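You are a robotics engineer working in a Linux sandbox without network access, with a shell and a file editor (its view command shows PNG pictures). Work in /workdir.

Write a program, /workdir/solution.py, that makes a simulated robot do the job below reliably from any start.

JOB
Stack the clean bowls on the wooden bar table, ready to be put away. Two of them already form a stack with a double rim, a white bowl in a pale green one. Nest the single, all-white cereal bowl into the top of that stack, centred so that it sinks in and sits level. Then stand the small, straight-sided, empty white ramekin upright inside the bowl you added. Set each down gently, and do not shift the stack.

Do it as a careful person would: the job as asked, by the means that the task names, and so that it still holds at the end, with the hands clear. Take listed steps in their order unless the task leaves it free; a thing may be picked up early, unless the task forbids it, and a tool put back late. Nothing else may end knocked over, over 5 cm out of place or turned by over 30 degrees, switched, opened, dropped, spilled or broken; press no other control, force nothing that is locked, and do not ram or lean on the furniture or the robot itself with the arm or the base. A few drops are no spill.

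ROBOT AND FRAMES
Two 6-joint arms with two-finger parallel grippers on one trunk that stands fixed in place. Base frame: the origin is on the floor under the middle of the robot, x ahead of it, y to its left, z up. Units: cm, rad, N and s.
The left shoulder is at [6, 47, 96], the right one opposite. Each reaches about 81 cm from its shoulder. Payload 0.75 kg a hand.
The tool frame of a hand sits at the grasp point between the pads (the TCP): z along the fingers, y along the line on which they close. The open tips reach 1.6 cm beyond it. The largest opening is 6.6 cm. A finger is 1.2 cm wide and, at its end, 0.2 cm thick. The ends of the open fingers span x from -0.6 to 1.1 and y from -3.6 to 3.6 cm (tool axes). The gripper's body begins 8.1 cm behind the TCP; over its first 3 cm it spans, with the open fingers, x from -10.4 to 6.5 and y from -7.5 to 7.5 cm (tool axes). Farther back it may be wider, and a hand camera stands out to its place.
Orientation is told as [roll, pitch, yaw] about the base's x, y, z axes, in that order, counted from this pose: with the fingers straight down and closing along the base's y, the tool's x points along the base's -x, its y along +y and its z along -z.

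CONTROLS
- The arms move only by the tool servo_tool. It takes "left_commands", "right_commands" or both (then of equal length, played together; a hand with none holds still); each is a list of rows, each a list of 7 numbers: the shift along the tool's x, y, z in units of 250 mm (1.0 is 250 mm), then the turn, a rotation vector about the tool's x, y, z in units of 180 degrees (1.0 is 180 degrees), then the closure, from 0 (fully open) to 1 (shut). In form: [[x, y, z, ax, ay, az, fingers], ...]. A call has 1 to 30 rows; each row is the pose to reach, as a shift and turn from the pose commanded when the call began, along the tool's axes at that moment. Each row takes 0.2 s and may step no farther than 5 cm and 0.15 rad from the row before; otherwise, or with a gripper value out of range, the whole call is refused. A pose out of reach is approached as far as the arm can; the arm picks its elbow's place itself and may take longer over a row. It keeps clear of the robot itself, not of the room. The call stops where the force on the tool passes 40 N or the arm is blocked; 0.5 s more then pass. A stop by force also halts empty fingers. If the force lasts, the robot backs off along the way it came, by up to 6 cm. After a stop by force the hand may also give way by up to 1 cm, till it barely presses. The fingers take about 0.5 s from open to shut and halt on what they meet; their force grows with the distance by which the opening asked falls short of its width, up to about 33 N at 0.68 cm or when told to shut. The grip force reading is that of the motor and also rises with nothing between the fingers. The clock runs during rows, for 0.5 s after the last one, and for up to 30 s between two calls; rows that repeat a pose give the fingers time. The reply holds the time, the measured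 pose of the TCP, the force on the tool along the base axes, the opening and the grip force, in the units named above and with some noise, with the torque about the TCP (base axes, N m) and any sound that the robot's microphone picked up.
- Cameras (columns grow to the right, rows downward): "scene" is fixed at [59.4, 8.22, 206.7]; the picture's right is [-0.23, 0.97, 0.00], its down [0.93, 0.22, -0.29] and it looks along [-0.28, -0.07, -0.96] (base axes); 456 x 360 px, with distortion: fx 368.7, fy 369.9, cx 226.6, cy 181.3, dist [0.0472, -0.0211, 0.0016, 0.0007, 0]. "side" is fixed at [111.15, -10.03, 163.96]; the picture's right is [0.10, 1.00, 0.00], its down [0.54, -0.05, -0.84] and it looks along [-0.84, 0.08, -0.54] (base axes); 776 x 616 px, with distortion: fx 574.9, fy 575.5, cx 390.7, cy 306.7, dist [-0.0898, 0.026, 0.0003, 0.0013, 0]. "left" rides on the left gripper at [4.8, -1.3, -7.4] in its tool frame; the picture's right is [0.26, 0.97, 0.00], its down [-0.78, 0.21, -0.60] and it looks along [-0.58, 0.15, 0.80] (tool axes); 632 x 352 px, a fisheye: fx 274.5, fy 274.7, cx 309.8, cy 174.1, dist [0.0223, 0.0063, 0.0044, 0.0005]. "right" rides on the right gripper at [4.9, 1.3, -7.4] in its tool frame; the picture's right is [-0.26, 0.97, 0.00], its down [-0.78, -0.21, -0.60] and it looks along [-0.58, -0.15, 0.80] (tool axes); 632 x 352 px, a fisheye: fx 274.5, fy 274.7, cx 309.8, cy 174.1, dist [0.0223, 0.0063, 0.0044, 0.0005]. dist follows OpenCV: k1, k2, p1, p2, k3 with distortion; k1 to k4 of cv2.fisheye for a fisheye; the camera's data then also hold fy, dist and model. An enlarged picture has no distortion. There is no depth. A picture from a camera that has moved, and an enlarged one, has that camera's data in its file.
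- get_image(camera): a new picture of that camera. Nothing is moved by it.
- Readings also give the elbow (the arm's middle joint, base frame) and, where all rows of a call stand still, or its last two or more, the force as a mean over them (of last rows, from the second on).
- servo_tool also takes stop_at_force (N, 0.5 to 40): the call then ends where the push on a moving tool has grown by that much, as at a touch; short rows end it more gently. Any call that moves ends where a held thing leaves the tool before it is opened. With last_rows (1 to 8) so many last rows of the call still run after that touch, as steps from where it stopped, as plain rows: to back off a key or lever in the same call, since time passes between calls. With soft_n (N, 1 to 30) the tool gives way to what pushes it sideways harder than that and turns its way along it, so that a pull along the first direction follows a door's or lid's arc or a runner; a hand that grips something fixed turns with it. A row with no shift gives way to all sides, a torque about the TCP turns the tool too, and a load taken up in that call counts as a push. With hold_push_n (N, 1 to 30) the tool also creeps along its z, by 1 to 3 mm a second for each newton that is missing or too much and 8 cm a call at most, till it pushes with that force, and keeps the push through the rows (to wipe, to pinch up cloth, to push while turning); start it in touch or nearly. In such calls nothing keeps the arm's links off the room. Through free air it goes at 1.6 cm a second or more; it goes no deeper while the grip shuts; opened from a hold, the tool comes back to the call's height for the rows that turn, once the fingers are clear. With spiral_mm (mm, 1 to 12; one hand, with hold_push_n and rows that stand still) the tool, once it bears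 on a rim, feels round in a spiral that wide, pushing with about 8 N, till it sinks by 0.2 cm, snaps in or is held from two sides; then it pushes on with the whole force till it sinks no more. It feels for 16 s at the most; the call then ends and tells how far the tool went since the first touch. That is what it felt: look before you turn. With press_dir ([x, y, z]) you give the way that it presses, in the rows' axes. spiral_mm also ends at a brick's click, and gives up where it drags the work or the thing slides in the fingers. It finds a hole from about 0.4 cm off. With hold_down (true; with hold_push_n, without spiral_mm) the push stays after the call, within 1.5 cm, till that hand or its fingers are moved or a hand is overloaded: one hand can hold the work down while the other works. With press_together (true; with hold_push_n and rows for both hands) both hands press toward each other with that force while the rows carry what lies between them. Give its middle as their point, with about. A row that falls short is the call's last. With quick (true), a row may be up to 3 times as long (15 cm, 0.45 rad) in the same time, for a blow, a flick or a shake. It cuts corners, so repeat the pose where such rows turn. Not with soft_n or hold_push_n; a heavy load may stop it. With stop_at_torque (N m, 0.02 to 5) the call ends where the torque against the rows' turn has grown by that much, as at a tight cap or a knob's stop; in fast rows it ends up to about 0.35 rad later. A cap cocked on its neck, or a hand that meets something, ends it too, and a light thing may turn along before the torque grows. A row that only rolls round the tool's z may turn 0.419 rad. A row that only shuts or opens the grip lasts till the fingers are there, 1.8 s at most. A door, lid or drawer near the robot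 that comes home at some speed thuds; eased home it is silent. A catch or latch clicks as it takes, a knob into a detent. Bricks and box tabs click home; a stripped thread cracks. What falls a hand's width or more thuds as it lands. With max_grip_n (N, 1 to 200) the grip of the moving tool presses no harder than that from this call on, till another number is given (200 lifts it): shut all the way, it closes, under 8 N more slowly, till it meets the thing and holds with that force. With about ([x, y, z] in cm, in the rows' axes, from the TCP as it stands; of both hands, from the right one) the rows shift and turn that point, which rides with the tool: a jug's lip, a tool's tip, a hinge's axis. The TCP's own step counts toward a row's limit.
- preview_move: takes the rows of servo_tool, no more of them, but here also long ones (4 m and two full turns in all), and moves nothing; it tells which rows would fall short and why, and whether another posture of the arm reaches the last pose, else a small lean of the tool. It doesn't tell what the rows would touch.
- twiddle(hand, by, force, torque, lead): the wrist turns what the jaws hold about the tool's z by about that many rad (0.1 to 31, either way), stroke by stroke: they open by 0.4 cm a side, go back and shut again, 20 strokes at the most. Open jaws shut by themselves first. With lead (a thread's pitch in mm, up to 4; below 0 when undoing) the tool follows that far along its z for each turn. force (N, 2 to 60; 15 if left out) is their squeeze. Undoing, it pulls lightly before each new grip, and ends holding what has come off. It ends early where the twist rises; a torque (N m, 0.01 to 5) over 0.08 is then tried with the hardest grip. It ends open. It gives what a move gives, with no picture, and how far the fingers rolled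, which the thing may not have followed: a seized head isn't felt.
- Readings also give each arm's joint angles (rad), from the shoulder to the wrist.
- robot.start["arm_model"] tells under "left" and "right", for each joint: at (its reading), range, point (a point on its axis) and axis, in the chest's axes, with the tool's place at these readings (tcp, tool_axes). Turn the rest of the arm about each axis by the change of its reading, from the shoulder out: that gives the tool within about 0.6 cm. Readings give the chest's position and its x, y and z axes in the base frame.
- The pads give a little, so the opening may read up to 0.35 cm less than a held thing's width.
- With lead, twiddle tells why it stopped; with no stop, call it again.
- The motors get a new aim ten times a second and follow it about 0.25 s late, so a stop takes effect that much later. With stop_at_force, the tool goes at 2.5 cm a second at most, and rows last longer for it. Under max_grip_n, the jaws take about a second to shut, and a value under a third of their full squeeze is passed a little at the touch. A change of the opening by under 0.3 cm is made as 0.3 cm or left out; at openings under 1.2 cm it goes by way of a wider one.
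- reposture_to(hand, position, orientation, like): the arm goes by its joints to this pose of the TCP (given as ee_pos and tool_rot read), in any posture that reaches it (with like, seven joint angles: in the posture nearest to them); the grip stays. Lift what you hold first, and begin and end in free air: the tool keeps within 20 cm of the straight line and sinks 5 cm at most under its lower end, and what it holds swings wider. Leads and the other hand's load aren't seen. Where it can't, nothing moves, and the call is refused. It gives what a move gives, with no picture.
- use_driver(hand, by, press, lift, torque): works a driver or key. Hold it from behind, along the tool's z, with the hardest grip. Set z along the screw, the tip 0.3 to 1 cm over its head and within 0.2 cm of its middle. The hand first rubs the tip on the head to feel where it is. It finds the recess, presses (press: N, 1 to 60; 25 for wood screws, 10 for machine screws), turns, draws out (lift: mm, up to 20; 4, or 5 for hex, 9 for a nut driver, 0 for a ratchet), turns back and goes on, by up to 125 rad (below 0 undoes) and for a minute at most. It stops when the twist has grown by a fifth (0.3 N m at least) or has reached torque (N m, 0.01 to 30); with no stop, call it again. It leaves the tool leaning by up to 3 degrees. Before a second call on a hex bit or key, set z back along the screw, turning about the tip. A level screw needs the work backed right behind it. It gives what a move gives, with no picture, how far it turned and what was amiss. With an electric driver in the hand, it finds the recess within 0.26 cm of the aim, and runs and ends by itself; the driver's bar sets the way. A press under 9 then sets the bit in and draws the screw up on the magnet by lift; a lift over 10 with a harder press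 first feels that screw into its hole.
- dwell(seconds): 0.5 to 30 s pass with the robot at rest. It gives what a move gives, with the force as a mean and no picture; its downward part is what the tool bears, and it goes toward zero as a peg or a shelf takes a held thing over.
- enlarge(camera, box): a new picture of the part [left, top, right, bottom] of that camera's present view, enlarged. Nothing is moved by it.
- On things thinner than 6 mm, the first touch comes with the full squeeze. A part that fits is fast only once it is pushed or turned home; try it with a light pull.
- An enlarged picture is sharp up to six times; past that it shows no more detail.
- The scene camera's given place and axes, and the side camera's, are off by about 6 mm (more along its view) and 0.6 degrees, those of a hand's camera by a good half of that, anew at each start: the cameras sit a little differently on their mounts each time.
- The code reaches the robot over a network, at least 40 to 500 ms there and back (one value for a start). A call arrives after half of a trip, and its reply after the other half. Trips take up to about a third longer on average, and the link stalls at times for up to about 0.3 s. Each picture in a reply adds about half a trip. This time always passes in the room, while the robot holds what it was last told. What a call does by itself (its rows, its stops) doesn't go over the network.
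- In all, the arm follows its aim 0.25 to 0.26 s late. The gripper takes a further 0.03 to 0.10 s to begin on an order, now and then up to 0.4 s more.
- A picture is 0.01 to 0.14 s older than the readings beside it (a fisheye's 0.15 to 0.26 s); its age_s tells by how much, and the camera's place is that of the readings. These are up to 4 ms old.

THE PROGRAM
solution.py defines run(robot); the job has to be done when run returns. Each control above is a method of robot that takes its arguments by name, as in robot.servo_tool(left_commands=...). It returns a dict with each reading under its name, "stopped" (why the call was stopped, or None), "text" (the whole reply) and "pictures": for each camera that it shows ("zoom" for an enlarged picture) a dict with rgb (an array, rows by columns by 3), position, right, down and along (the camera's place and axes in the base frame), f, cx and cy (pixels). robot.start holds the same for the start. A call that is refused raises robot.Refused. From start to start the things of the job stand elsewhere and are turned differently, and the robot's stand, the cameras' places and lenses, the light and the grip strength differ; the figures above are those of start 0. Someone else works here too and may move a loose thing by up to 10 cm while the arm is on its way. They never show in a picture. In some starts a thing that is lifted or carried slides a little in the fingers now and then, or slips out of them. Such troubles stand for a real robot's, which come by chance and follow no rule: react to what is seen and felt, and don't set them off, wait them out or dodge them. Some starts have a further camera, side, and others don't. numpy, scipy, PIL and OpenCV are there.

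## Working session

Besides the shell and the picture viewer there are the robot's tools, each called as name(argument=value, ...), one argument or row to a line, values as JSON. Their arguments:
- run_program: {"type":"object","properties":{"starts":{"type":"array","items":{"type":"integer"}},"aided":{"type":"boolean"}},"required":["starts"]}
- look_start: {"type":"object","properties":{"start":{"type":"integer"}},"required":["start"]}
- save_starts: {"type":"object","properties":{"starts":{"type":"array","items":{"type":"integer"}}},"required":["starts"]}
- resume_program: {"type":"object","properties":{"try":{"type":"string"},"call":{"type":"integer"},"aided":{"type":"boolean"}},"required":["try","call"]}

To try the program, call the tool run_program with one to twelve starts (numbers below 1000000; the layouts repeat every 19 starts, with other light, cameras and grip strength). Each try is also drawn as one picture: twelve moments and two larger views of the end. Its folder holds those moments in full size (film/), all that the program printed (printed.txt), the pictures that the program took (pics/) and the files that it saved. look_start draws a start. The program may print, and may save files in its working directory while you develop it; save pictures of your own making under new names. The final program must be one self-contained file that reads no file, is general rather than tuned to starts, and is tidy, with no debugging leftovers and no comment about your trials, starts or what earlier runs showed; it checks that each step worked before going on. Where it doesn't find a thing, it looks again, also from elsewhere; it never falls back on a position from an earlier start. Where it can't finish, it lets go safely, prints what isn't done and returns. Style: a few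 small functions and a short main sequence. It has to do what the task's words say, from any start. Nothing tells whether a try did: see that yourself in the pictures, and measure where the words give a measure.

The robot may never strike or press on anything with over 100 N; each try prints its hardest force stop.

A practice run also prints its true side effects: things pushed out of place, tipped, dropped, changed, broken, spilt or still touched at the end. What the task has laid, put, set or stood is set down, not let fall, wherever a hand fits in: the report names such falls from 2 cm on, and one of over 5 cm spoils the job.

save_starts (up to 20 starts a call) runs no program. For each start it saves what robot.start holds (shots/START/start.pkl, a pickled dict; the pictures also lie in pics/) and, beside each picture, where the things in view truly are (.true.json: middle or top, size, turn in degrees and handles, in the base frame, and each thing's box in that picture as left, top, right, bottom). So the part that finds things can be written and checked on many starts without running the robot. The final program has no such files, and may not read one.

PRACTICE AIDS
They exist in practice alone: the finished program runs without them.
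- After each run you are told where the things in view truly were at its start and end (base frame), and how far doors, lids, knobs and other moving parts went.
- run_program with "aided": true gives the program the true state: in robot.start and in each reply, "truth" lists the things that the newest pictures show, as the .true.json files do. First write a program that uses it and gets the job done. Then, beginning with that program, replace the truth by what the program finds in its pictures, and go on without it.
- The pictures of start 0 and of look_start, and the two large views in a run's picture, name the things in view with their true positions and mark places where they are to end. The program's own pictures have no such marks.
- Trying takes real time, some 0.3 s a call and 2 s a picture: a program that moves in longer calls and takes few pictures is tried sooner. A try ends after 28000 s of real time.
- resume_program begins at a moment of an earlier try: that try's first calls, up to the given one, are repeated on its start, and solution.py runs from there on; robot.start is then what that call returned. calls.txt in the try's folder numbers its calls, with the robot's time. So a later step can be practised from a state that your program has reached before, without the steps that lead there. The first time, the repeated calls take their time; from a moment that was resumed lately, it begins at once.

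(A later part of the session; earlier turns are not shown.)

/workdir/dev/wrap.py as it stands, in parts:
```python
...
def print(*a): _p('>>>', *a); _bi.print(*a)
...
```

run_program(
  starts=[11,13],
  aided=true,
)

```text
start 11: the program ran to its end; ended at 149 s after 88 calls; force stops 0; side effects: none; picture: runs/011_start11/film.png
truly, at the start (base frame, cm): cereal bowl middle [40.0, -8.0, 103.1], turned 90.0 degrees; pantry bowl top [46.0, 12.0, 100.5], turned 90.0 degrees; ramekin middle [28.0, 13.3, 102.1], turned 80.0 degrees; sage bowl middle [46.0, 12.0, 104.0], turned 90.0 degrees; cereal bowl middle [46.0, 12.0, 103.1], turned 90.0 degrees
truly, at the end (base frame, cm): cereal bowl middle [40.0, -8.0, 103.1], turned 90.0 degrees; pantry bowl top [46.0, 12.0, 100.5], turned 90.0 degrees; ramekin middle [28.1, 11.6, 102.1], turned 76.0 degrees; sage bowl middle [46.0, 12.0, 104.0], turned 90.0 degrees; cereal bowl middle [46.0, 12.0, 103.1], turned 90.0 degrees
the fingers could not be set on the bowl
lost t 55.6 in hand [-0.55 -5.02  4.37] centre [40.0, -8.0, 103.1] tilt 0 yaw 90.0 w 6.6 0.1
shut t 90.9 in hand [-1.25 -3.5  -0.  ] centre [27.7, 13.2, 102.2] tilt 1 yaw 79.0 w 1.1 26.2
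ramekin 0 h2.5 t 92.7 in hand [-0.76 -3.94  1.04] centre [28.2, 12.3, 102.8] tilt 11 yaw 66.0 w 0.7 26.2
ramekin 0 h5 t 94.6 in hand [-0.78 -3.9   1.06] centre [28.3, 12.0, 106.4] tilt 12 yaw 65.0 w 0.7 26.7
ramekin 0 h9 t 96.8 in hand [-0.79 -3.89  1.  ] centre [28.1, 12.3, 110.7] tilt 12 yaw 65.0 w 0.7 25.9
ramekin 0 h5 t 99.0 in hand [-0.72 -3.94  1.2 ] centre [28.4, 12.2, 107.5] tilt 15 yaw 68.0 w 0.54 26.3
ramekin 0 h2 t 100.8 in hand [-0.9  -3.88  1.23] centre [28.3, 12.3, 104.4] tilt 18 yaw 72.0 w 0.44 25.6
ramekin 1 h2.5 t 102.4 in hand [-0.83 -3.81  1.25] centre [28.2, 12.2, 103.7] tilt 17 yaw 72.0 w 0.44 26.8
ramekin 1 h5 t 104.3 in hand [-0.86 -3.87  1.21] centre [28.2, 12.1, 105.9] tilt 16 yaw 72.0 w 0.44 26.3
ramekin 1 h9 t 106.5 in hand [-0.98 -3.82  1.13] centre [28.3, 12.0, 109.8] tilt 16 yaw 73.0 w 0.44 26.2
ramekin 1 h5 t 108.4 in hand [-0.88 -3.83  1.28] centre [28.2, 12.1, 106.9] tilt 17 yaw 72.0 w 0.44 26.2
ramekin 1 h2 t 110.3 in hand [-0.83 -3.86  1.29] centre [28.2, 12.2, 104.2] tilt 18 yaw 72.0 w 0.44 25.2
ramekin 2 h2.5 t 111.8 in hand [-0.86 -3.86  1.26] centre [28.1, 12.4, 104.0] tilt 17 yaw 73.0 w 0.44 26.1
ramekin 2 h5 t 113.6 in hand [-0.9  -3.87  1.23] centre [28.3, 12.1, 106.5] tilt 17 yaw 72.0 w 0.44 25.5
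ramekin 2 h9 t 115.7 in hand [-0.96 -3.8   1.18] centre [28.1, 12.1, 110.1] tilt 17 yaw 72.0 w 0.44 26.0
ramekin 2 h5 t 117.7 in hand [-0.88 -3.84  1.29] centre [28.4, 12.2, 106.8] tilt 17 yaw 73.0 w 0.44 26.9
ramekin 2 h2 t 119.6 in hand [-0.91 -3.83  1.29] centre [28.3, 12.2, 104.1] tilt 18 yaw 72.0 w 0.44 26.2
ramekin 3 h2.5 t 121.1 in hand [-0.85 -3.89  1.24] centre [28.2, 12.2, 103.9] tilt 18 yaw 72.0 w 0.44 25.8
ramekin 3 h5 t 123.0 in hand [-0.93 -3.8   1.23] centre [28.1, 12.2, 105.8] tilt 17 yaw 72.0 w 0.44 26.0
ramekin 3 h9 t 125.1 in hand [-0.94 -3.84  1.19] centre [28.4, 12.1, 109.9] tilt 16 yaw 73.0 w 0.44 25.8
ramekin 3 h5 t 127.1 in hand [-0.88 -3.8   1.15] centre [28.2, 12.2, 106.8] tilt 18 yaw 76.0 w 0.34 26.3
ramekin 3 h2 t 129.0 in hand [-0.94 -3.84  1.15] centre [28.1, 12.2, 104.2] tilt 20 yaw 75.0 w 0.34 26.2

start 13: the program ran to its end; ended at 156 s after 98 calls; force stops 0; side effects: none; picture: runs/011_start13/film.png
truly, at the start (base frame, cm): cereal bowl middle [32.6, -16.3, 103.1], turned 98.0 degrees; pantry bowl top [46.0, 7.0, 100.5], turned 90.0 degrees; ramekin middle [31.6, 4.4, 102.1], turned -177.0 degrees; sage bowl middle [46.0, 7.0, 104.0], turned 90.0 degrees
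truly, at the end (base frame, cm): cereal bowl middle [32.8, -16.9, 103.1], turned 95.0 degrees; pantry bowl top [46.0, 7.0, 100.5], turned 90.0 degrees; ramekin middle [31.3, 2.5, 102.1], turned 163.0 degrees; sage bowl middle [46.0, 7.0, 104.0], turned 90.0 degrees; cereal bowl middle [46.0, 7.0, 103.1], turned 90.0 degrees
9 t 55.6 in hand [ 0.33 -4.88  5.72] centre [32.5, -17.0, 113.9] tilt 23 yaw 94.0 w 0.34 32.9
bowl 3 h5 t 57.6 in hand [ 0.28 -4.93  5.64] centre [32.4, -16.4, 111.9] tilt 19 yaw 95.0 w 0.34 32.7
bowl 3 h2 t 59.7 in hand [ 0.23 -4.97  5.69] centre [32.7, -16.9, 105.3] tilt 12 yaw 95.0 w 0.34 33.2
shut t 100.8 in hand [-1.2  -3.5   0.72] centre [31.0, 4.1, 102.2] tilt 1 yaw 179.0 w 0.84 32.9
ramekin 0 h2.5 t 102.4 in hand [-1.38 -3.45  1.11] centre [30.9, 4.1, 103.0] tilt 6 yaw 178.0 w 0.74 32.6
ramekin 0 h5 t 104.1 in hand [-1.35 -3.46  1.19] centre [31.1, 3.8, 105.7] tilt 6 yaw 178.0 w 0.74 33.0
ramekin 0 h9 t 106.1 in hand [-0.68 -3.69  1.69] centre [31.2, 3.0, 110.8] tilt 16 yaw 165.0 w 0.29 32.8
ramekin 0 h5 t 108.0 in hand [-0.65 -3.66  1.72] centre [31.3, 2.9, 107.4] tilt 17 yaw 165.0 w 0.29 33.6
ramekin 0 h2 t 109.7 in hand [-0.7  -3.68  1.65] centre [31.2, 3.3, 104.4] tilt 17 yaw 165.0 w 0.29 33.5
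ramekin 1 h2.5 t 111.1 in hand [-0.64 -3.64  1.65] centre [31.1, 3.3, 104.4] tilt 17 yaw 165.0 w 0.29 33.3
ramekin 1 h5 t 112.7 in hand [-0.67 -3.7   1.74] centre [31.3, 3.1, 106.8] tilt 17 yaw 165.0 w 0.29 33.2
ramekin 1 h9 t 114.6 in hand [-0.66 -3.72  1.68] centre [31.3, 3.1, 111.1] tilt 17 yaw 165.0 w 0.29 33.1
ramekin 1 h5 t 116.5 in hand [-0.65 -3.7   1.74] centre [31.4, 3.0, 107.4] tilt 17 yaw 165.0 w 0.29 32.7
ramekin 1 h2 t 118.3 in hand [-0.72 -3.73  1.67] centre [31.3, 3.2, 103.9] tilt 17 yaw 165.0 w 0.29 33.1
ramekin 2 h2.5 t 119.6 in hand [-0.68 -3.66  1.69] centre [31.2, 3.2, 103.8] tilt 16 yaw 165.0 w 0.29 33.2
ramekin 2 h5 t 121.3 in hand [-0.65 -3.72  1.71] centre [31.3, 3.0, 106.3] tilt 16 yaw 165.0 w 0.29 32.9
ramekin 2 h9 t 123.2 in hand [-0.66 -3.72  1.76] centre [31.5, 3.0, 110.5] tilt 16 yaw 165.0 w 0.29 33.2
ramekin 2 h5 t 125.0 in hand [-0.59 -3.72  1.72] centre [31.5, 2.9, 106.7] tilt 16 yaw 165.0 w 0.29 32.9
ramekin 2 h2 t 126.7 in hand [-0.68 -3.72  1.67] centre [31.3, 3.1, 104.2] tilt 17 yaw 165.0 w 0.29 33.4
ramekin 3 h2.5 t 128.1 in hand [-0.66 -3.73  1.66] centre [31.3, 3.1, 104.2] tilt 17 yaw 165.0 w 0.29 33.0
ramekin 3 h5 t 129.8 in hand [-0.64 -3.7   1.72] centre [31.2, 3.1, 105.8] tilt 16 yaw 165.0 w 0.29 33.3
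ramekin 3 h9 t 131.7 in hand [-0.67 -3.66  1.74] centre [31.3, 3.0, 110.7] tilt 16 yaw 165.0 w 0.29 32.9
ramekin 3 h5 t 133.6 in hand [-0.61 -3.72  1.74] centre [31.4, 3.0, 107.2] tilt 16 yaw 165.0 w 0.29 33.3
ramekin 3 h2 t 135.4 in hand [-0.72 -3.71  1.7 ] centre [31.3, 3.1, 104.5] tilt 17 yaw 165.0 w 0.29 33.1
```

```bash
cd /workdir/runs/011_start13; head -30 printed.txt; grep -v "outline\[" trace.txt | cut -c1-210 | head -22;  echo; grep -v "outline\[" ../011_start11/trace.txt | cut -c1-210 | head -75
```

```text
shut t 22.6 in hand [ 0.24 -5.02  4.75] centre [32.5, -16.4, 104.0] tilt 11 yaw 95.0 w 0.34 33.1
bowl 0 h2.5 t 24.1 in hand [ 0.18 -4.97  5.35] centre [32.7, -16.8, 105.3] tilt 13 yaw 95.0 w 0.36 33.1
bowl 0 h5 t 25.9 in hand [ 0.28 -5.    5.4 ] centre [32.8, -17.0, 107.1] tilt 14 yaw 95.0 w 0.34 32.7
bowl 0 h9 t 28.0 in hand [ 0.36 -4.88  5.41] centre [32.4, -16.8, 114.2] tilt 23 yaw 94.0 w 0.34 32.7
bowl 0 h5 t 29.9 in hand [ 0.28 -4.95  5.39] centre [32.5, -16.2, 112.1] tilt 19 yaw 95.0 w 0.34 33.2
bowl 0 h2 t 32.0 in hand [ 0.23 -4.98  5.44] centre [32.7, -16.7, 105.5] tilt 12 yaw 95.0 w 0.34 33.0
bowl 1 h2.5 t 33.4 in hand [ 0.19 -4.95  5.38] centre [32.6, -16.8, 105.9] tilt 12 yaw 95.0 w 0.34 32.2
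bowl 1 h5 t 35.1 in hand [ 0.31 -4.97  5.4 ] centre [32.9, -17.2, 106.5] tilt 14 yaw 95.0 w 0.34 32.8
bowl 1 h9 t 37.2 in hand [ 0.39 -4.9   5.45] centre [32.4, -16.8, 113.7] tilt 22 yaw 94.0 w 0.34 33.4
bowl 1 h5 t 39.0 in hand [ 0.29 -4.91  5.47] centre [32.5, -16.2, 112.2] tilt 19 yaw 95.0 w 0.34 32.5
bowl 1 h2 t 41.1 in hand [ 0.24 -4.97  5.37] centre [32.6, -16.8, 105.7] tilt 12 yaw 95.0 w 0.34 33.1
bowl 2 h2.5 t 42.5 in hand [ 0.28 -4.97  5.44] centre [32.6, -16.9, 105.7] tilt 12 yaw 95.0 w 0.34 33.0
bowl 2 h5 t 44.2 in hand [ 0.25 -4.96  5.37] centre [32.9, -17.1, 106.7] tilt 14 yaw 95.0 w 0.34 33.1
bowl 2 h9 t 46.4 in hand [ 0.37 -4.9   5.61] centre [32.5, -16.9, 113.7] tilt 22 yaw 94.0 w 0.34 33.1
bowl 2 h5 t 48.3 in hand [ 0.29 -4.91  5.64] centre [32.5, -16.3, 112.3] tilt 19 yaw 95.0 w 0.34 32.8
bowl 2 h2 t 50.5 in hand [ 0.23 -4.92  5.64] centre [32.6, -16.9, 105.2] tilt 12 yaw 95.0 w 0.34 33.3
bowl 3 h2.5 t 51.8 in hand [ 0.21 -4.95  5.65] centre [32.7, -16.9, 105.3] tilt 12 yaw 95.0 w 0.34 32.9
bowl 3 h5 t 53.5 in hand [ 0.28 -4.96  5.67] centre [32.9, -17.3, 106.8] tilt 14 yaw 95.0 w 0.34 33.2
bowl 3 h9 t 55.6 in hand [ 0.33 -4.88  5.72] centre [32.5, -17.0, 113.9] tilt 23 yaw 94.0 w 0.34 32.9
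bowl 3 h5 t 57.6 in hand [ 0.28 -4.93  5.64] centre [32.4, -16.4, 111.9] tilt 19 yaw 95.0 w 0.34 32.7
bowl 3 h2 t 59.7 in hand [ 0.23 -4.97  5.69] centre [32.7, -16.9, 105.3] tilt 12 yaw 95.0 w 0.34 33.2
shut t 100.8 in hand [-1.2  -3.5   0.72] centre [31.0, 4.1, 102.2] tilt 1 yaw 179.0 w 0.84 32.9
ramekin 0 h2.5 t 102.4 in hand [-1.38 -3.45  1.11] centre [30.9, 4.1, 103.0] tilt 6 yaw 178.0 w 0.74 32.6
ramekin 0 h5 t 104.1 in hand [-1.35 -3.46  1.19] centre [31.1, 3.8, 105.7] tilt 6 yaw 178.0 w 0.74 33.0
ramekin 0 h9 t 106.1 in hand [-0.68 -3.69  1.69] centre [31.2, 3.0, 110.8] tilt 16 yaw 165.0 w 0.29 32.8
ramekin 0 h5 t 108.0 in hand [-0.65 -3.66  1.72] centre [31.3, 2.9, 107.4] tilt 17 yaw 165.0 w 0.29 33.6
ramekin 0 h2 t 109.7 in hand [-0.7  -3.68  1.65] centre [31.2, 3.3, 104.4] tilt 17 yaw 165.0 w 0.29 33.5
ramekin 1 h2.5 t 111.1 in hand [-0.64 -3.64  1.65] centre [31.1, 3.3, 104.4] tilt 17 yaw 165.0 w 0.29 33.3
ramekin 1 h5 t 112.7 in hand [-0.67 -3.7   1.74] centre [31.3, 3.1, 106.8] tilt 17 yaw 165.0 w 0.29 33.2
ramekin 1 h9 t 114.6 in hand [-0.66 -3.72  1.68] centre [31.3, 3.1, 111.1] tilt 17 yaw 165.0 w 0.29 33.1
  swing 0 pitch 9
#1 t4.7 pick n20 d[  1.4  -53.07  -1.27] r48 p[28.68, -6.08, 116.47] F[-6.6, 19.0, -11.3] w6.59 g0.0 q6 1.566 
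  fit[pick] bowl le#2 c[ 32.31 -16.15 106.63] n[-0.    0.02] dg0.5 share 0.70 [0.7] | true [32.6, -16.3, 103.1] t0 y98.0 err [-0.27  0.09  0.43] 
#3 t7.9 pick n7 d[0.32 2.23 6.96] r4 p[29.54, -8.98, 109.91] F[-5.7, 11.2, -1.8] w6.59 g0.1 q6 1.562 
  fit[pick] bowl le#4 c[ 32.4  -16.1  106.65] n[-0.    0.02] dg0.1 share 0.60 [0.6] | true [32.6, -16.3, 103.1] t0 y98.0 err [-0.19  0.14  0.45] 
#5 t10.6 pick n5 d[-0.19  1.17  3.1 ] r2 p[29.97, -9.88, 106.72] F[-8.1, 17.9, -7.0] w6.59 g0.1 q6 1.559 
  fit[pick] bowl le#6 c[ 32.4  -16.03 106.65] n[0.   0.02] dg0.1 share 0.54 [0.54] | true [32.6, -16.3, 103.1] t0 y98.0 err [-0.21  0.21  0.45] 
#7 t12.8 lower n3 d[-0.    0.13  0.18] r0 p[30.06, -10.0, 106.75] F[1.8, -5.0, 7.5] w6.59 g0.0 q6 1.559 
#8 t14.2 lower n3 d[-0.    0.13  0.18] r0 p[30.06, -10.01, 106.39] F[1.3, -6.1, 7.0] w6.59 g0.1 q6 1.559 
#9 t15.5 lower n3 d[-0.    0.13  0.18] r0 p[30.08, -10.04, 106.07] F[2.4, -7.7, 6.8] w6.59 g0.1 q6 1.559 
#10 t16.8 lower n3 d[-0.    0.13  0.18] r0 p[30.1, -10.06, 105.82] F[3.2, -7.1, 6.4] w6.59 g0.1 q6 1.557 
#11 t18.1 lower n3 d[-0.    0.13  0.18] r0 p[30.09, -10.05, 105.34] F[3.3, -8.3, 6.8] w6.59 g0.0 q6 1.557 
  fit[pick] bowl le#12 c[ 32.44 -16.07 106.68] n[0.   0.02] dg0.1 share 0.51 [0.51] | true [32.6, -16.3, 103.1] t0 y98.0 err [-0.17  0.17  0.48] 
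#13 t21.0 take n4 d[0. 0. 0.] r0 p[30.11, -9.96, 105.07] F[2.4, -5.3, 3.6] w0.34 g33.3 q6 1.557 
#15 t22.6 _run n3 d[0. 0. 0.] r0 p[30.11, -9.99, 105.0] F[1.2, -4.5, 3.1] w0.34 g33.1 q6 1.557 
>>> shut t 22.6 in hand [ 0.24 -5.02  4.75] centre [32.5, -16.4, 104.0] tilt 11 yaw 95.0 w 0.34 33.1
#16 t24.1 _run n4 d[ 0.01 -1.46 -2.12] r2 p[30.13, -10.1, 106.68] F[2.5, -6.1, -0.3] w0.36 g33.1 q6 1.557 
>>> bowl 0 h2.5 t 24.1 in hand [ 0.18 -4.97  5.35] centre [32.7, -16.8, 105.3] tilt 13 yaw 95.0 w 0.36 33.1
#17 t25.9 _run n5 d[-0.   -1.89 -2.82] r4 p[30.27, -10.17, 108.22] F[7.9, -19.0, 0.7] w0.34 g32.7 q6 1.557 
>>> bowl 0 h5 t 25.9 in hand [ 0.28 -5.    5.4 ] centre [32.8, -17.0, 107.1] tilt 14 yaw 95.0 w 0.34 32.7
#18 t28.0 _run n7 d[ 0.11 -3.44 -4.74] r8 p[30.0, -9.91, 114.32] F[8.5, -21.3, 4.3] w0.34 g32.7 q6 1.548 
>>> bowl 0 h9 t 28.0 in hand [ 0.36 -4.88  5.41] centre [32.4, -16.8, 114.2] tilt 23 yaw 94.0 w 0.34 32.7

  swing 0 pitch 0
#1 t4.4 pick n18 d[ -4.52 -45.56  -1.21] r46 p[34.33, 1.63, 116.66] F[-8.2, 14.5, -9.0] w6.6 g0.0 q6 1.56 
  fit[pick] bowl le#2 c[ 40.13  -8.48 106.28] n[-0.07 -0.02] dg0.5 share 0.71 [0.71] | true [40.0, -8.0, 103.1] t0 y90.0 err [ 0.34 -0.43  0.09] 
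#3 t8.3 pick n8 d[0.34 0.67 8.18] r5 p[36.31, -2.1, 109.61] F[-11.1, 19.5, -10.8] w6.6 g0.1 q6 1.59 
  fit[pick] bowl le#4 c[ 39.69  -8.59 106.19] n[-0.07 -0.02] dg0.5 share 0.60 [0.6] | true [40.0, -8.0, 103.1] t0 y90.0 err [-0.09 -0.54 -0.  ] 
#5 t11.4 pick n5 d[0.41 1.12 3.19] r3 p[36.49, -2.79, 106.56] F[-0.8, 1.7, 4.6] w6.6 g0.1 q6 1.587 
  fit[pick] bowl le#6 c[ 39.52  -8.65 106.14] n[-0.07 -0.01] dg0.2 share 0.56 [0.56] | true [40.0, -8.0, 103.1] t0 y90.0 err [-0.27 -0.62 -0.05] 
#7 t14.0 lower n3 d[0.02 0.1  0.2 ] r0 p[36.52, -2.86, 106.43] F[1.5, -3.1, 6.7] w6.6 g0.0 q6 1.587 
#8 t15.6 lower n3 d[0.02 0.1  0.2 ] r0 p[36.5, -2.87, 105.68] F[4.3, -5.9, 6.6] w6.6 g0.1 q6 1.585 
#9 t17.1 lower n3 d[0.02 0.1  0.2 ] r0 p[36.52, -2.9, 105.55] F[4.3, -5.4, 7.2] w6.6 g0.0 q6 1.585 
#10 t18.7 lower n3 d[0.02 0.1  0.2 ] r0 p[36.52, -2.9, 105.18] F[3.9, -6.6, 6.6] w6.6 g0.2 q6 1.587 
#11 t20.2 lower n3 d[0.02 0.1  0.2 ] r0 p[36.5, -2.86, 104.59] F[4.4, -6.9, 4.1] w6.6 g0.0 q6 1.587 
  fit[pick] bowl le#12 c[ 39.35  -8.7  106.12] n[-0.07 -0.01] dg0.2 share 0.53 [0.53] | true [40.0, -8.0, 103.1] t0 y90.0 err [-0.43 -0.66 -0.07] 
#13 t23.1 pick n4 d[ 0.14 -0.5  -1.55] r1 p[36.36, -2.89, 105.59] F[-3.7, 5.8, -5.9] w6.6 g0.0 q6 1.578 
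  fit[pick] bowl le#14 c[ 39.46  -8.68 106.12] n[-0.07 -0.01] dg0.1 share 0.55 [0.55] | true [40.0, -8.0, 103.1] t0 y90.0 err [-0.32 -0.64 -0.08] 
#15 t25.9 lower n3 d[0.01 0.1  0.2 ] r0 p[36.34, -2.87, 105.41] F[8.3, -15.8, 7.2] w6.6 g0.1 q6 1.578 
#16 t27.4 lower n3 d[0.01 0.1  0.2 ] r0 p[36.32, -2.89, 105.22] F[8.7, -15.5, 8.1] w6.6 g0.1 q6 1.578 
#17 t29.0 lower n3 d[0.01 0.1  0.2 ] r0 p[36.35, -2.91, 105.12] F[8.0, -14.5, 7.1] w6.6 g0.1 q6 1.58 
#18 t30.5 lower n3 d[0.01 0.1  0.2 ] r0 p[36.32, -2.88, 104.54] F[8.8, -18.4, 7.1] w6.6 g0.1 q6 1.58 
  fit[pick] bowl le#19 c[ 39.36  -8.71 106.14] n[-0.07 -0.01] dg0.1 share 0.53 [0.53] | true [40.0, -8.0, 103.1] t0 y90.0 err [-0.42 -0.67 -0.05] 
#20 t33.4 pick n4 d[-0.02 -0.59 -1.56] r1 p[36.19, -2.9, 105.26] F[3.6, -4.9, -4.5] w6.6 g0.0 q6 1.578 
  fit[pick] bowl le#21 c[ 39.4   -8.7  106.13] n[-0.07 -0.01] dg0.0 share 0.55 [0.55] | true [40.0, -8.0, 103.1] t0 y90.0 err [-0.38 -0.66 -0.06] 
#22 t36.1 lower n3 d[0.01 0.1  0.2 ] r0 p[36.18, -2.91, 105.35] F[13.6, -22.4, 8.1] w6.6 g0.1 q6 1.58 
#23 t37.6 lower n3 d[0.01 0.1  0.2 ] r0 p[36.18, -2.97, 105.23] F[12.3, -21.4, 7.5] w6.6 g0.0 q6 1.58 
#24 t39.2 lower n3 d[0.01 0.1  0.2 ] r0 p[36.2, -2.98, 105.06] F[12.0, -21.2, 8.0] w6.6 g0.1 q6 1.58 
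#25 t40.7 lower n3 d[0.01 0.1  0.2 ] r0 p[36.18, -2.93, 104.57] F[9.7, -16.8, 3.4] w6.6 g0.1 q6 1.58 
  fit[pick] bowl le#26 c[ 39.34  -8.72 106.15] n[-0.07 -0.01] dg0.1 share 0.54 [0.54] | true [40.0, -8.0, 103.1] t0 y90.0 err [-0.44 -0.68 -0.04] 
#27 t43.6 pick n4 d[-0.14 -0.62 -1.53] r1 p[36.09, -2.73, 105.73] F[0.7, -1.9, -7.3] w6.6 g0.1 q6 1.58 
  fit[pick] bowl le#28 c[ 39.43  -8.7  106.15] n[-0.07 -0.01] dg0.1 share 0.56 [0.56] | true [40.0, -8.0, 103.1] t0 y90.0 err [-0.35 -0.66 -0.04] 
#29 t46.4 lower n3 d[0.02 0.1  0.2 ] r0 p[36.09, -2.74, 106.02] F[6.1, -11.0, 1.1] w6.6 g0.1 q6 1.58 
#30 t47.9 lower n3 d[0.02 0.1  0.2 ] r0 p[36.12, -2.76, 105.87] F[12.6, -21.4, 7.8] w6.6 g0.1 q6 1.58 
#31 t49.5 lower n3 d[0.02 0.1  0.2 ] r0 p[36.16, -2.81, 105.77] F[11.9, -20.9, 8.5] w6.6 g0.0 q6 1.58 
#32 t51.1 lower n3 d[0.02 0.1  0.2 ] r0 p[36.13, -2.78, 105.49] F[12.2, -20.4, 7.5] w6.6 g0.1 q6 1.58 
#33 t52.6 lower n3 d[0.02 0.1  0.2 ] r0 p[36.12, -2.8, 105.23] F[12.8, -22.3, 7.9] w6.6 g0.1 q6 1.581 
#34 t54.1 lower n3 d[0.02 0.1  0.2 ] r0 p[36.13, -2.82, 105.18] F[10.3, -17.9, 6.9] w6.6 g0.1 q6 1.581 
#35 t55.6 lower n3 d[0.02 0.1  0.2 ] r0 p[36.12, -2.81, 104.71] F[12.9, -22.2, 7.2] w6.6 g0.1 q6 1.583 
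>>> the fingers could not be set on the bowl
>>> lost t 55.6 in hand [-0.55 -5.02  4.37] centre [40.0, -8.0, 103.1] tilt 0 yaw 90.0 w 6.6 0.1
#36 t57.0 _run n1 d[0. 0. 0.] r0 p[36.14, -2.81, 104.63] F[12.5, -23.1, 6.2] w2.99 g0.0 q6 1.583 
#37 t58.7 _run n4 d[ 0.  0. -6.] r0 p[34.46, -0.67, 109.69] F[1.9, -1.4, -7.0] w2.99 g0.1 q6 1.583 
#38 t60.7 _run n5 d[-0.56 -3.59 -7.13] r12 p[34.38, -0.58, 118.06] F[13.2, -21.0, 13.9] w2.99 g0.1 q6 1.595 
#39 t62.1 _run n1 d[0. 0. 0.] r0 p[34.37, -0.58, 118.09] F[4.7, -7.5, 1.8] w6.6 g0.0 q6 1.595 
  swing 0 pitch 0
#40 t66.0 pick n15 d[ -0.32  19.12 -11.45] r76 p[23.13, 18.73, 115.75] F[6.3, -8.3, 6.5] w6.6 g0.0 q6 2.44 
  fit[pick] ramekin le#41 c[ 28.79  13.26 104.25] n[-0.05 -0.02] dg0.8 share 0.85 [0.85] | true [28.0, 13.3, 102.1] t0 y80.0 err [0.9  0.   0.03] 
#42 t70.5 pick n9 d[-1.67 -0.5  10.19] r3 p[24.28, 13.69, 107.8] F[1.7, 1.1, 6.9] w6.6 g0.2 q6 2.491 
  fit[pick] ramekin le#43 c[ 28.15  13.03 104.36] n[-0.05 -0.  ] dg0.7 share 0.61 [0.61] | true [28.0, 13.3, 102.1] t0 y80.0 err [ 0.27 -0.27  0.14] 
#44 t74.0 pick n5 d[-0.89  0.59  3.95] r1 p[24.26, 11.79, 104.11] F[1.5, -0.3, 7.8] w6.6 g0.1 q6 2.45 
  fit[pick] ramekin le#45 c[ 27.88  12.92 104.42] n[-0.07 -0.02] dg0.3 share 0.71 [0.7] | true [28.0, 13.3, 102.1] t0 y80.0 err [ 0.02 -0.34  0.2 ] 
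#46 t77.1 lower n3 d[-0.14  0.01  0.17] r0 p[24.28, 11.69, 103.88] F[1.4, 1.2, 7.2] w6.6 g0.1 q6 2.449 
#47 t78.6 lower n3 d[-0.14  0.01  0.17] r0 p[24.27, 11.67, 103.71] F[1.5, 0.2, 6.0] w6.6 g0.1 q6 2.443 
#48 t80.2 lower n3 d[-0.14  0.01  0.17] r0 p[24.27, 11.72, 103.42] F[-0.1, -0.5, 6.8] w6.6 g0.0 q6 2.44 
#49 t81.7 lower n3 d[-0.14  0.01  0.17] r0 p[24.26, 11.68, 103.3] F[0.4, 0.5, 6.8] w6.6 g0.0 q6 2.435 
#50 t83.3 lower n3 d[-0.14  0.01  0.17] r0 p[24.24, 11.72, 103.05] F[0.1, 0.8, 6.6] w6.6 g0.0 q6 2.429 
#51 t84.8 lower n3 d[-0.14  0.01  0.17] r0 p[24.26, 11.71, 102.84] F[1.4, 1.6, 6.9] w6.6 g0.1 q6 2.424 
  fit[pick] ramekin le#52 c[ 27.79  12.9  104.37] n[-0.06 -0.03] dg0.1 share 0.74 [0.74] | true [28.0, 13.3, 102.1] t0 y80.0 err [-0.08 -0.35  0.16] 
#53 t88.7 take n4 d[0. 0. 0.] r0 p[24.32, 11.73, 102.82] F[1.3, 0.2, 5.9] w1.12 g25.8 q6 2.409 
#55 t90.9 _run n3 d[0. 0. 0.] r0 p[24.34, 11.73, 102.82] F[0.8, 0.3, 6.0] w1.1 g26.2 q6 2.409 
>>> shut t 90.9 in hand [-1.25 -3.5  -0.  ] centre [27.7, 13.2, 102.2] tilt 1 yaw 79.0 w 1.1 26.2
#56 t92.7 _run n4 d[ 1.62 -0.11 -1.9 ] r0 p[24.25, 11.79, 103.93] F[-0.7, 0.5, -8.6] w0.7 g26.2 q6 2.459 
>>> ramekin 0 h2.5 t 92.7 in hand [-0.76 -3.94  1.04] centre [28.2, 12.3, 102.8] tilt 11 yaw 66.0 w 0.7 26.2
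#57 t94.6 _run n5 d[ 2.49 -0.21 -2.98] r2 p[24.37, 11.48, 107.52] F[1.3, -1.7, -9.9] w0.7 g26.7 q6 2.522 
>>> ramekin 0 h5 t 94.6 in hand [-0.78 -3.9   1.06] centre [28.3, 12.0, 106.4] tilt 12 yaw 65.0 w 0.7 26.7
#58 t96.8 _run n6 d[ 2.57 -0.21 -3.45] r0 p[24.19, 11.76, 111.78] F[0.9, -5.0, -7.5] w0.7 g25.9 q6 2.573 
>>> ramekin 0 h9 t 96.8 in hand [-0.79 -3.89  1.  ] centre [28.1, 12.3, 110.7] tilt 12 yaw 65.0 w 0.7 25.9
#59 t99.0 _run n6 d[-2.52  0.07  3.06] r0 p[24.39, 11.84, 108.63] F[5.4, -8.2, 5.0] w0.54 g26.3 q6 2.512 
>>> ramekin 0 h5 t 99.0 in hand [-0.72 -3.94  1.2 ] centre [28.4, 12.2, 107.5] tilt 15 yaw 68.0 w 0.54 26.3
#60 t100.8 _run n5 d[-2.41  0.32  2.94] r1 p[24.35, 11.84, 105.67] F[-1.2, 0.5, 7.3] w0.44 g25.6 q6 2.452 
>>> ramekin 0 h2 t 100.8 in hand [-0.9  -3.88  1.23] centre [28.3, 12.3, 104.4] tilt 18 yaw 72.0 w 0.44 25.6
#61 t102.4 _run n3 d[-0.15  0.07  0.33] r1 p[24.33, 11.82, 104.99] F[-4.8, 6.5, -3.7] w0.44 g26.8 q6 2.449 
>>> ramekin 1 h2.5 t 102.4 in hand [-0.83 -3.81  1.25] centre [28.2, 12.2, 103.7] tilt 17 yaw 72.0 w 0.44 26.8
#62 t104.3 _run n5 d[ 1.91 -0.13 -2.09] r0 p[24.29, 11.64, 107.19] F[-2.7, 4.7, -8.7] w0.44 g26.3 q6 2.512 
>>> ramekin 1 h5 t 104.3 in hand [-0.86 -3.87  1.21] centre [28.2, 12.1, 105.9] tilt 16 yaw 72.0 w 0.44 26.3
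#63 t106.5 _run n6 d[ 2.87 -0.27 -3.62] r1 p[24.47, 11.37, 111.11] F[1.0, -1.6, -9.3] w0.44 g26.2 q6 2.578 
>>> ramekin 1 h9 t 106.5 in hand [-0.98 -3.82  1.13] centre [28.3, 12.0, 109.8] tilt 16 yaw 73.0 w 0.44 26.2
```

```bash
cd /workdir; python3 - <<'E'
import pickle,numpy as np
np.set_printoptions(precision=2,suppress=True)
s=pickle.load(open('shots/0/start.pkl','rb'))
m=s['arm_model']['left']
for k,v in m.items(): print(k,np.array(v).round(2).tolist())
P=np.array(m['point'])
print(np.linalg.norm(np.diff(P,axis=0),axis=1))
E
cat dev/reach.py; grep -c . runs/010_start*/calls.txt; tail -qn1 runs/010_start*/calls.txt | cut -c1-100; grep -v "outline\[" runs/010_start13/trace.txt | grep -n "ramekin\|>>>\|swing" | cut -c1-220 | head -40
```

```text
at [-0.0, -0.34, 0.0, 1.58, 0.0, 1.9, -0.0]
range [[-3.05, 3.05], [-1.82, 1.22], [0.0, 0.0], [0.03, 3.11], [-3.05, 3.05], [-1.83, 2.2], [-3.05, 3.05]]
point [[6.0, 47.0, -4.8], [6.0, 47.0, 0.0], [6.0, 47.0, 0.0], [1.75, 46.99, 30.29], [20.72, 47.03, 36.62], [30.2, 47.04, 39.78], [30.12, 47.04, 29.31]]
axis [[0.0, 0.0, -1.0], [-0.0, 1.0, 0.0], [0.0, 0.0, 0.0], [-0.0, 1.0, 0.0], [-0.95, -0.0, -0.32], [-0.0, 1.0, -0.0], [0.01, 0.0, 1.0]]
from lib0 import *
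from scipy.optimize import least_squares
s=pickle.load(open('../shots/0/start.pkl','rb')); M=s['arm_model']['left']
def fk(q):
    p=np.array(M['tcp']); R=np.array(M['tool_axes']).T
    for j in range(6,-1,-1):
        Q=Rot.from_rotvec(np.array(M['axis'][j])*(q[j]-M['at'][j])).as_matrix(); o=np.array(M['point'][j])
        p=o+Q@(p-o); R=Q@R
    return p+[0,0,96],R
def ik(p,R,q0):
    f=lambda q:np.r_[fk(q)[0]-p,20*Rot.from_matrix(fk(q)[1]@R.T).as_rotvec(),q[2]]
    s=least_squares(f,q0); return s.x,s.cost
SH=np.array([6,47,96.])
def frame(c,r,tilt,lean,turn=None):
    tilt,lean=np.radians([tilt,lean])
    if turn is None: turn=np.arctan2(20*np.sin(lean),r+20*np.cos(lean)*np.sin(tilt))
    else: turn=np.radians(turn)
    az=Rot.from_rotvec(UP*turn).apply(unit((SH-c)*[1,1,0]))
    R=rimframe(az,tilt)@Rot.from_rotvec([0,lean,0]).as_matrix()
    return c+az*r,R
for c,r,t,l,tn in [([45,-13,106.5],7.2,45,0,None),([51,7,114.5],7.2,25,0,None),([51,7,108.3],7.2,25,0,None),([32,2,104],4.1,0,40,None),([29,22,104],4.1,0,40,None),([29,22,104],4.1,0,40,60),([29,22,114],4.1,0,40,60),([51,7,113.5],4.1,0,40,None),([51,7,113.5],4.1,0,40,60),([51,7,108],4.1,0,40,60),([51,7,113.5],4.1,0,45,60)]:
    p,R=frame(np.array(c,float),r,t,l,tn); q,cost=ik(p,R,[.6,0,0,1.3,0,1.4,2])
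    print(c,t,l,tn,'wrist',round(np.linalg.norm(p-20*R[:,2]-SH),1),np.degrees(q).round(),round(cost,3),'cam dz',(R@[4.8,-1.3,-7.4])[2].round(1))
runs/010_start10/calls.txt:268
runs/010_start11/calls.txt:314
runs/010_start13/calls.txt:530
runs/010_start2/calls.txt:225
268 298.3 s servo_tool
314 449.5 s servo_tool
530 676.8 s servo_tool
225 263.6 s servo_tool
4:  fit[search] ramekin sc#7 c[ 33.68   4.37 103.74] n[-0.01 -0.  ] dg0.6 share 0.99 [0.99] | true [31.6, 4.4, 102.1] t0 y-177.0 err [ 2.1  -0.03 -0.48] 
9:  swing 0 pitch 11
127:  swing 0 pitch 0
129:  fit[pick] ramekin le#193 c[ 31.47   4.39 104.82] n[0.   0.02] dg2.3 share 0.96 [0.96] | true [31.6, 4.4, 102.1] t0 y-177.0 err [-0.14 -0.06  0.6 ] 
131:  fit[pick] ramekin le#195 c[ 31.63   4.49 104.81] n[0.01 0.01] dg0.2 share 0.74 [0.74] | true [31.6, 4.4, 102.1] t0 y-177.0 err [0.01 0.06 0.59] 
133:  fit[pick] ramekin le#197 c[ 31.65   4.51 104.79] n[0.   0.02] dg0.0 share 0.71 [0.71] | true [31.6, 4.4, 102.1] t0 y-177.0 err [0.05 0.08 0.58] 
140:  fit[pick] ramekin le#204 c[ 31.64   4.56 104.79] n[0.   0.02] dg0.0 share 0.74 [0.74] | true [31.6, 4.4, 102.1] t0 y-177.0 err [0.04 0.12 0.57] 
143:  fit[take] ramekin sc,si,ri#209 c[ 33.45   4.06 106.28] n[-0.04  0.01] dg1.9 share 0.43 [0.69 0.01 0.58] | true [31.3, 4.0, 104.2] t1 y179.0 err [ 2.23  0.04 -0.04] 
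145:  fit[carry] ramekin sc,si,ri#213 c[ 33.21   4.17 115.17] n[-0.    0.01] dg0.1 share 0.45 [0.68 0.03 0.66] | true [31.1, 4.2, 113.1] t1 y-179.0 err [ 2.12 -0.05 -0.05] 
147:  fit[carry] ramekin sc,si,ri#217 c[ 48.24   5.57 114.72] n[-0.02  0.24] dg1.1 share 0.42 [0.47 0.57 0.23] | true [46.2, 5.1, 112.5] t14 y-178.0 err [ 2.08 -0.04  0.16] 
150:  fit[centre] ramekin sc,si,ri#224 c[ 48.35   7.07 112.18] n[-0.05  0.04] dg0.1 share 0.42 [0.72 0.38 0.17] | true [46.3, 7.0, 109.9] t3 y-178.0 err [ 2.15 -0.02  0.16] 
152:  fit[centre] ramekin sc,si,ri#228 c[ 48.14   6.81 110.22] n[0.01 0.  ] dg0.1 share 0.46 [0.55 0.66 0.17] | true [46.0, 6.8, 108.0] t0 y-179.0 err [2.13 0.01 0.1 ] 
162:  fit[set_down] ramekin sc,si,ri#240 c[ 48.19   6.63 107.96] n[ 0.01 -0.01] dg0.1 share 0.56 [0.72 0.67 0.28] | true [46.1, 6.7, 105.7] t1 y-179.0 err [ 2.07 -0.04  0.14] sage [45.9, 6.9, 104.1] y89.0
164:  fit[set_down] ramekin sc,si,ri#244 c[ 48.03   6.88 107.73] n[-0.03  0.06] dg0.4 share 0.54 [0.7  0.65 0.29] | true [46.0, 6.8, 105.5] t4 y-179.0 err [ 2.1  -0.05  0.12] sage [45.9, 6.9, 104.1] y89.0
167:  fit[take] ramekin sc,si,ri#249 c[ 48.13   6.7  110.06] n[-0.03  0.1 ] dg0.6 share 0.54 [0.71 0.62 0.29] | true [46.1, 6.5, 107.8] t6 y180.0 err [ 2.1  -0.02  0.15] 
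169:>>> Looking again: a move was stopped: stopped in row 1 (left hand): the held thing left the tool; the commanded pose is now the measured one.
175:  fit[locate] ramekin sc,si,ri#258 c[ 48.12   6.89 107.71] n[0.17 0.11] dg1.0 share 0.78 [0.97 0.89 0.49] | true [45.6, 6.7, 105.5] t12 y-175.0 err [ 2.15 -0.04  0.14] 
176:  swing -60 pitch 19
178:  fit[pick] ramekin le#260 c[ 46.1    7.06 108.21] n[0.15 0.13] dg2.1 share 0.94 [0.94] | true [45.6, 6.7, 105.5] t12 y-175.0 err [0.19 0.09 0.63] 
180:  fit[pick] ramekin le#262 c[ 46.14   7.1  108.31] n[0.16 0.14] dg0.1 share 0.80 [0.79] | true [45.6, 6.7, 105.5] t12 y-175.0 err [0.21 0.11 0.74] 
183:  fit[pick] ramekin le#265 c[ 46.13   7.15 108.31] n[0.16 0.14] dg0.1 share 0.62 [0.62] | true [45.6, 6.7, 105.5] t12 y-175.0 err [0.18 0.16 0.74] 
192:  fit[pick] ramekin le#274 c[ 46.05   7.29 108.35] n[0.14 0.16] dg0.2 share 0.61 [0.61] | true [45.6, 6.8, 105.5] t11 y-174.0 err [0.15 0.14 0.78] 
197:  fit[pick] ramekin le#279 c[ 46.01   7.34 108.4 ] n[0.13 0.17] dg0.1 share 0.62 [0.62] | true [45.5, 6.8, 105.6] t11 y-174.0 err [0.23 0.17 0.73] 
200:  fit[pick] ramekin le#282 c[ 46.     7.37 108.42] n[0.13 0.18] dg0.0 share 0.61 [0.6] | true [45.5, 6.8, 105.6] t12 y-174.0 err [0.22 0.18 0.75] 
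203:  fit[pick] ramekin le#285 c[ 45.99   7.37 108.41] n[0.13 0.18] dg0.0 share 0.61 [0.61] | true [45.5, 6.8, 105.6] t12 y-174.0 err [0.23 0.18 0.75] 
206:  fit[pick] ramekin le#288 c[ 46.     7.37 108.41] n[0.13 0.19] dg0.0 share 0.62 [0.61] | true [45.5, 6.8, 105.6] t12 y-174.0 err [0.24 0.17 0.75] 
210:  fit[pick] ramekin le#292 c[ 45.97   7.41 108.47] n[0.12 0.19] dg0.1 share 0.62 [0.62] | true [45.5, 6.8, 105.7] t12 y-173.0 err [0.22 0.2  0.7 ] 
214:>>> Looking again: the fingers could not be set on the ramekin.
220:  fit[locate] ramekin sc,si,ri#303 c[ 46.85   7.11 107.7 ] n[0.19 0.04] dg1.6 share 0.77 [0.99 0.77 0.55] | true [44.3, 7.0, 105.5] t12 y164.0 err [2.15 0.02 0.12] sage [44.7, 7.1, 104.1] y69.0
221:  swing -60 pitch 19
223:  fit[pick] ramekin le#305 c[ 44.82   7.25 108.24] n[0.17 0.06] dg2.1 share 0.97 [0.97] | true [44.3, 7.0, 105.5] t12 y164.0 err [0.15 0.11 0.66] 
225:  fit[pick] ramekin le#307 c[ 44.84   7.29 108.29] n[0.18 0.07] dg0.1 share 0.81 [0.82] | true [44.3, 7.0, 105.5] t12 y164.0 err [0.15 0.14 0.71] 
228:  fit[pick] ramekin le#310 c[ 44.83   7.31 108.29] n[0.19 0.07] dg0.0 share 0.63 [0.63] | true [44.3, 7.0, 105.5] t12 y164.0 err [0.13 0.15 0.72] 
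234:  fit[pick] ramekin le#316 c[ 44.85   7.37 108.28] n[0.18 0.08] dg0.1 share 0.59 [0.59] | true [44.3, 7.1, 105.5] t12 y165.0 err [0.16 0.1  0.7 ] 
242:  fit[pick] ramekin le#324 c[ 44.13   8.4  108.71] n[0.09 0.2 ] dg1.3 share 0.65 [0.65] | true [43.8, 7.8, 105.9] t12 y164.0 err [0.14 0.17 0.74] 
244:  fit[pick] ramekin le#326 c[ 44.27   8.07 108.59] n[0.12 0.16] dg0.4 share 0.60 [0.6] | true [43.9, 7.6, 105.8] t11 y163.0 err [0.11 0.14 0.71] 
251:  fit[pick] ramekin le#333 c[ 43.95   8.6  108.76] n[0.08 0.22] dg0.6 share 0.66 [0.66] | true [43.6, 8.0, 106.0] t12 y163.0 err [0.18 0.13 0.69] 
254:  fit[take] ramekin sc,si,ri#338 c[ 46.07   8.26 109.99] n[0.11 0.21] dg1.8 share 0.49 [0.65 0.6  0.24] | true [43.7, 7.9, 107.8] t13 y163.0 err [ 2.14 -0.08  0.13] 
256:  fit[carry] ramekin sc,si,ri#342 c[ 47.31   6.14 113.1 ] n[ 0. -0.] dg2.2 share 0.44 [0.65 0.56 0.11] | true [45.2, 6.2, 110.8] t1 y-135.0 err [ 2.1  -0.05  0.18] 
258:  fit[carry] ramekin sc,si,ri#346 c[ 47.7    6.75 115.76] n[-0.01  0.01] dg0.1 share 0.36 [0.36 0.64 0.07] | true [45.6, 6.8, 113.5] t1 y-134.0 err [ 2.13 -0.07  0.14] Traceback (most recent call last):
  File "<stdin>", line 5, in <module>
numpy._core._exceptions._UFuncOutputCastingError: Cannot cast ufunc 'multiply' output from dtype('float64') to dtype('bool') with casting rule 'same_kind'
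```

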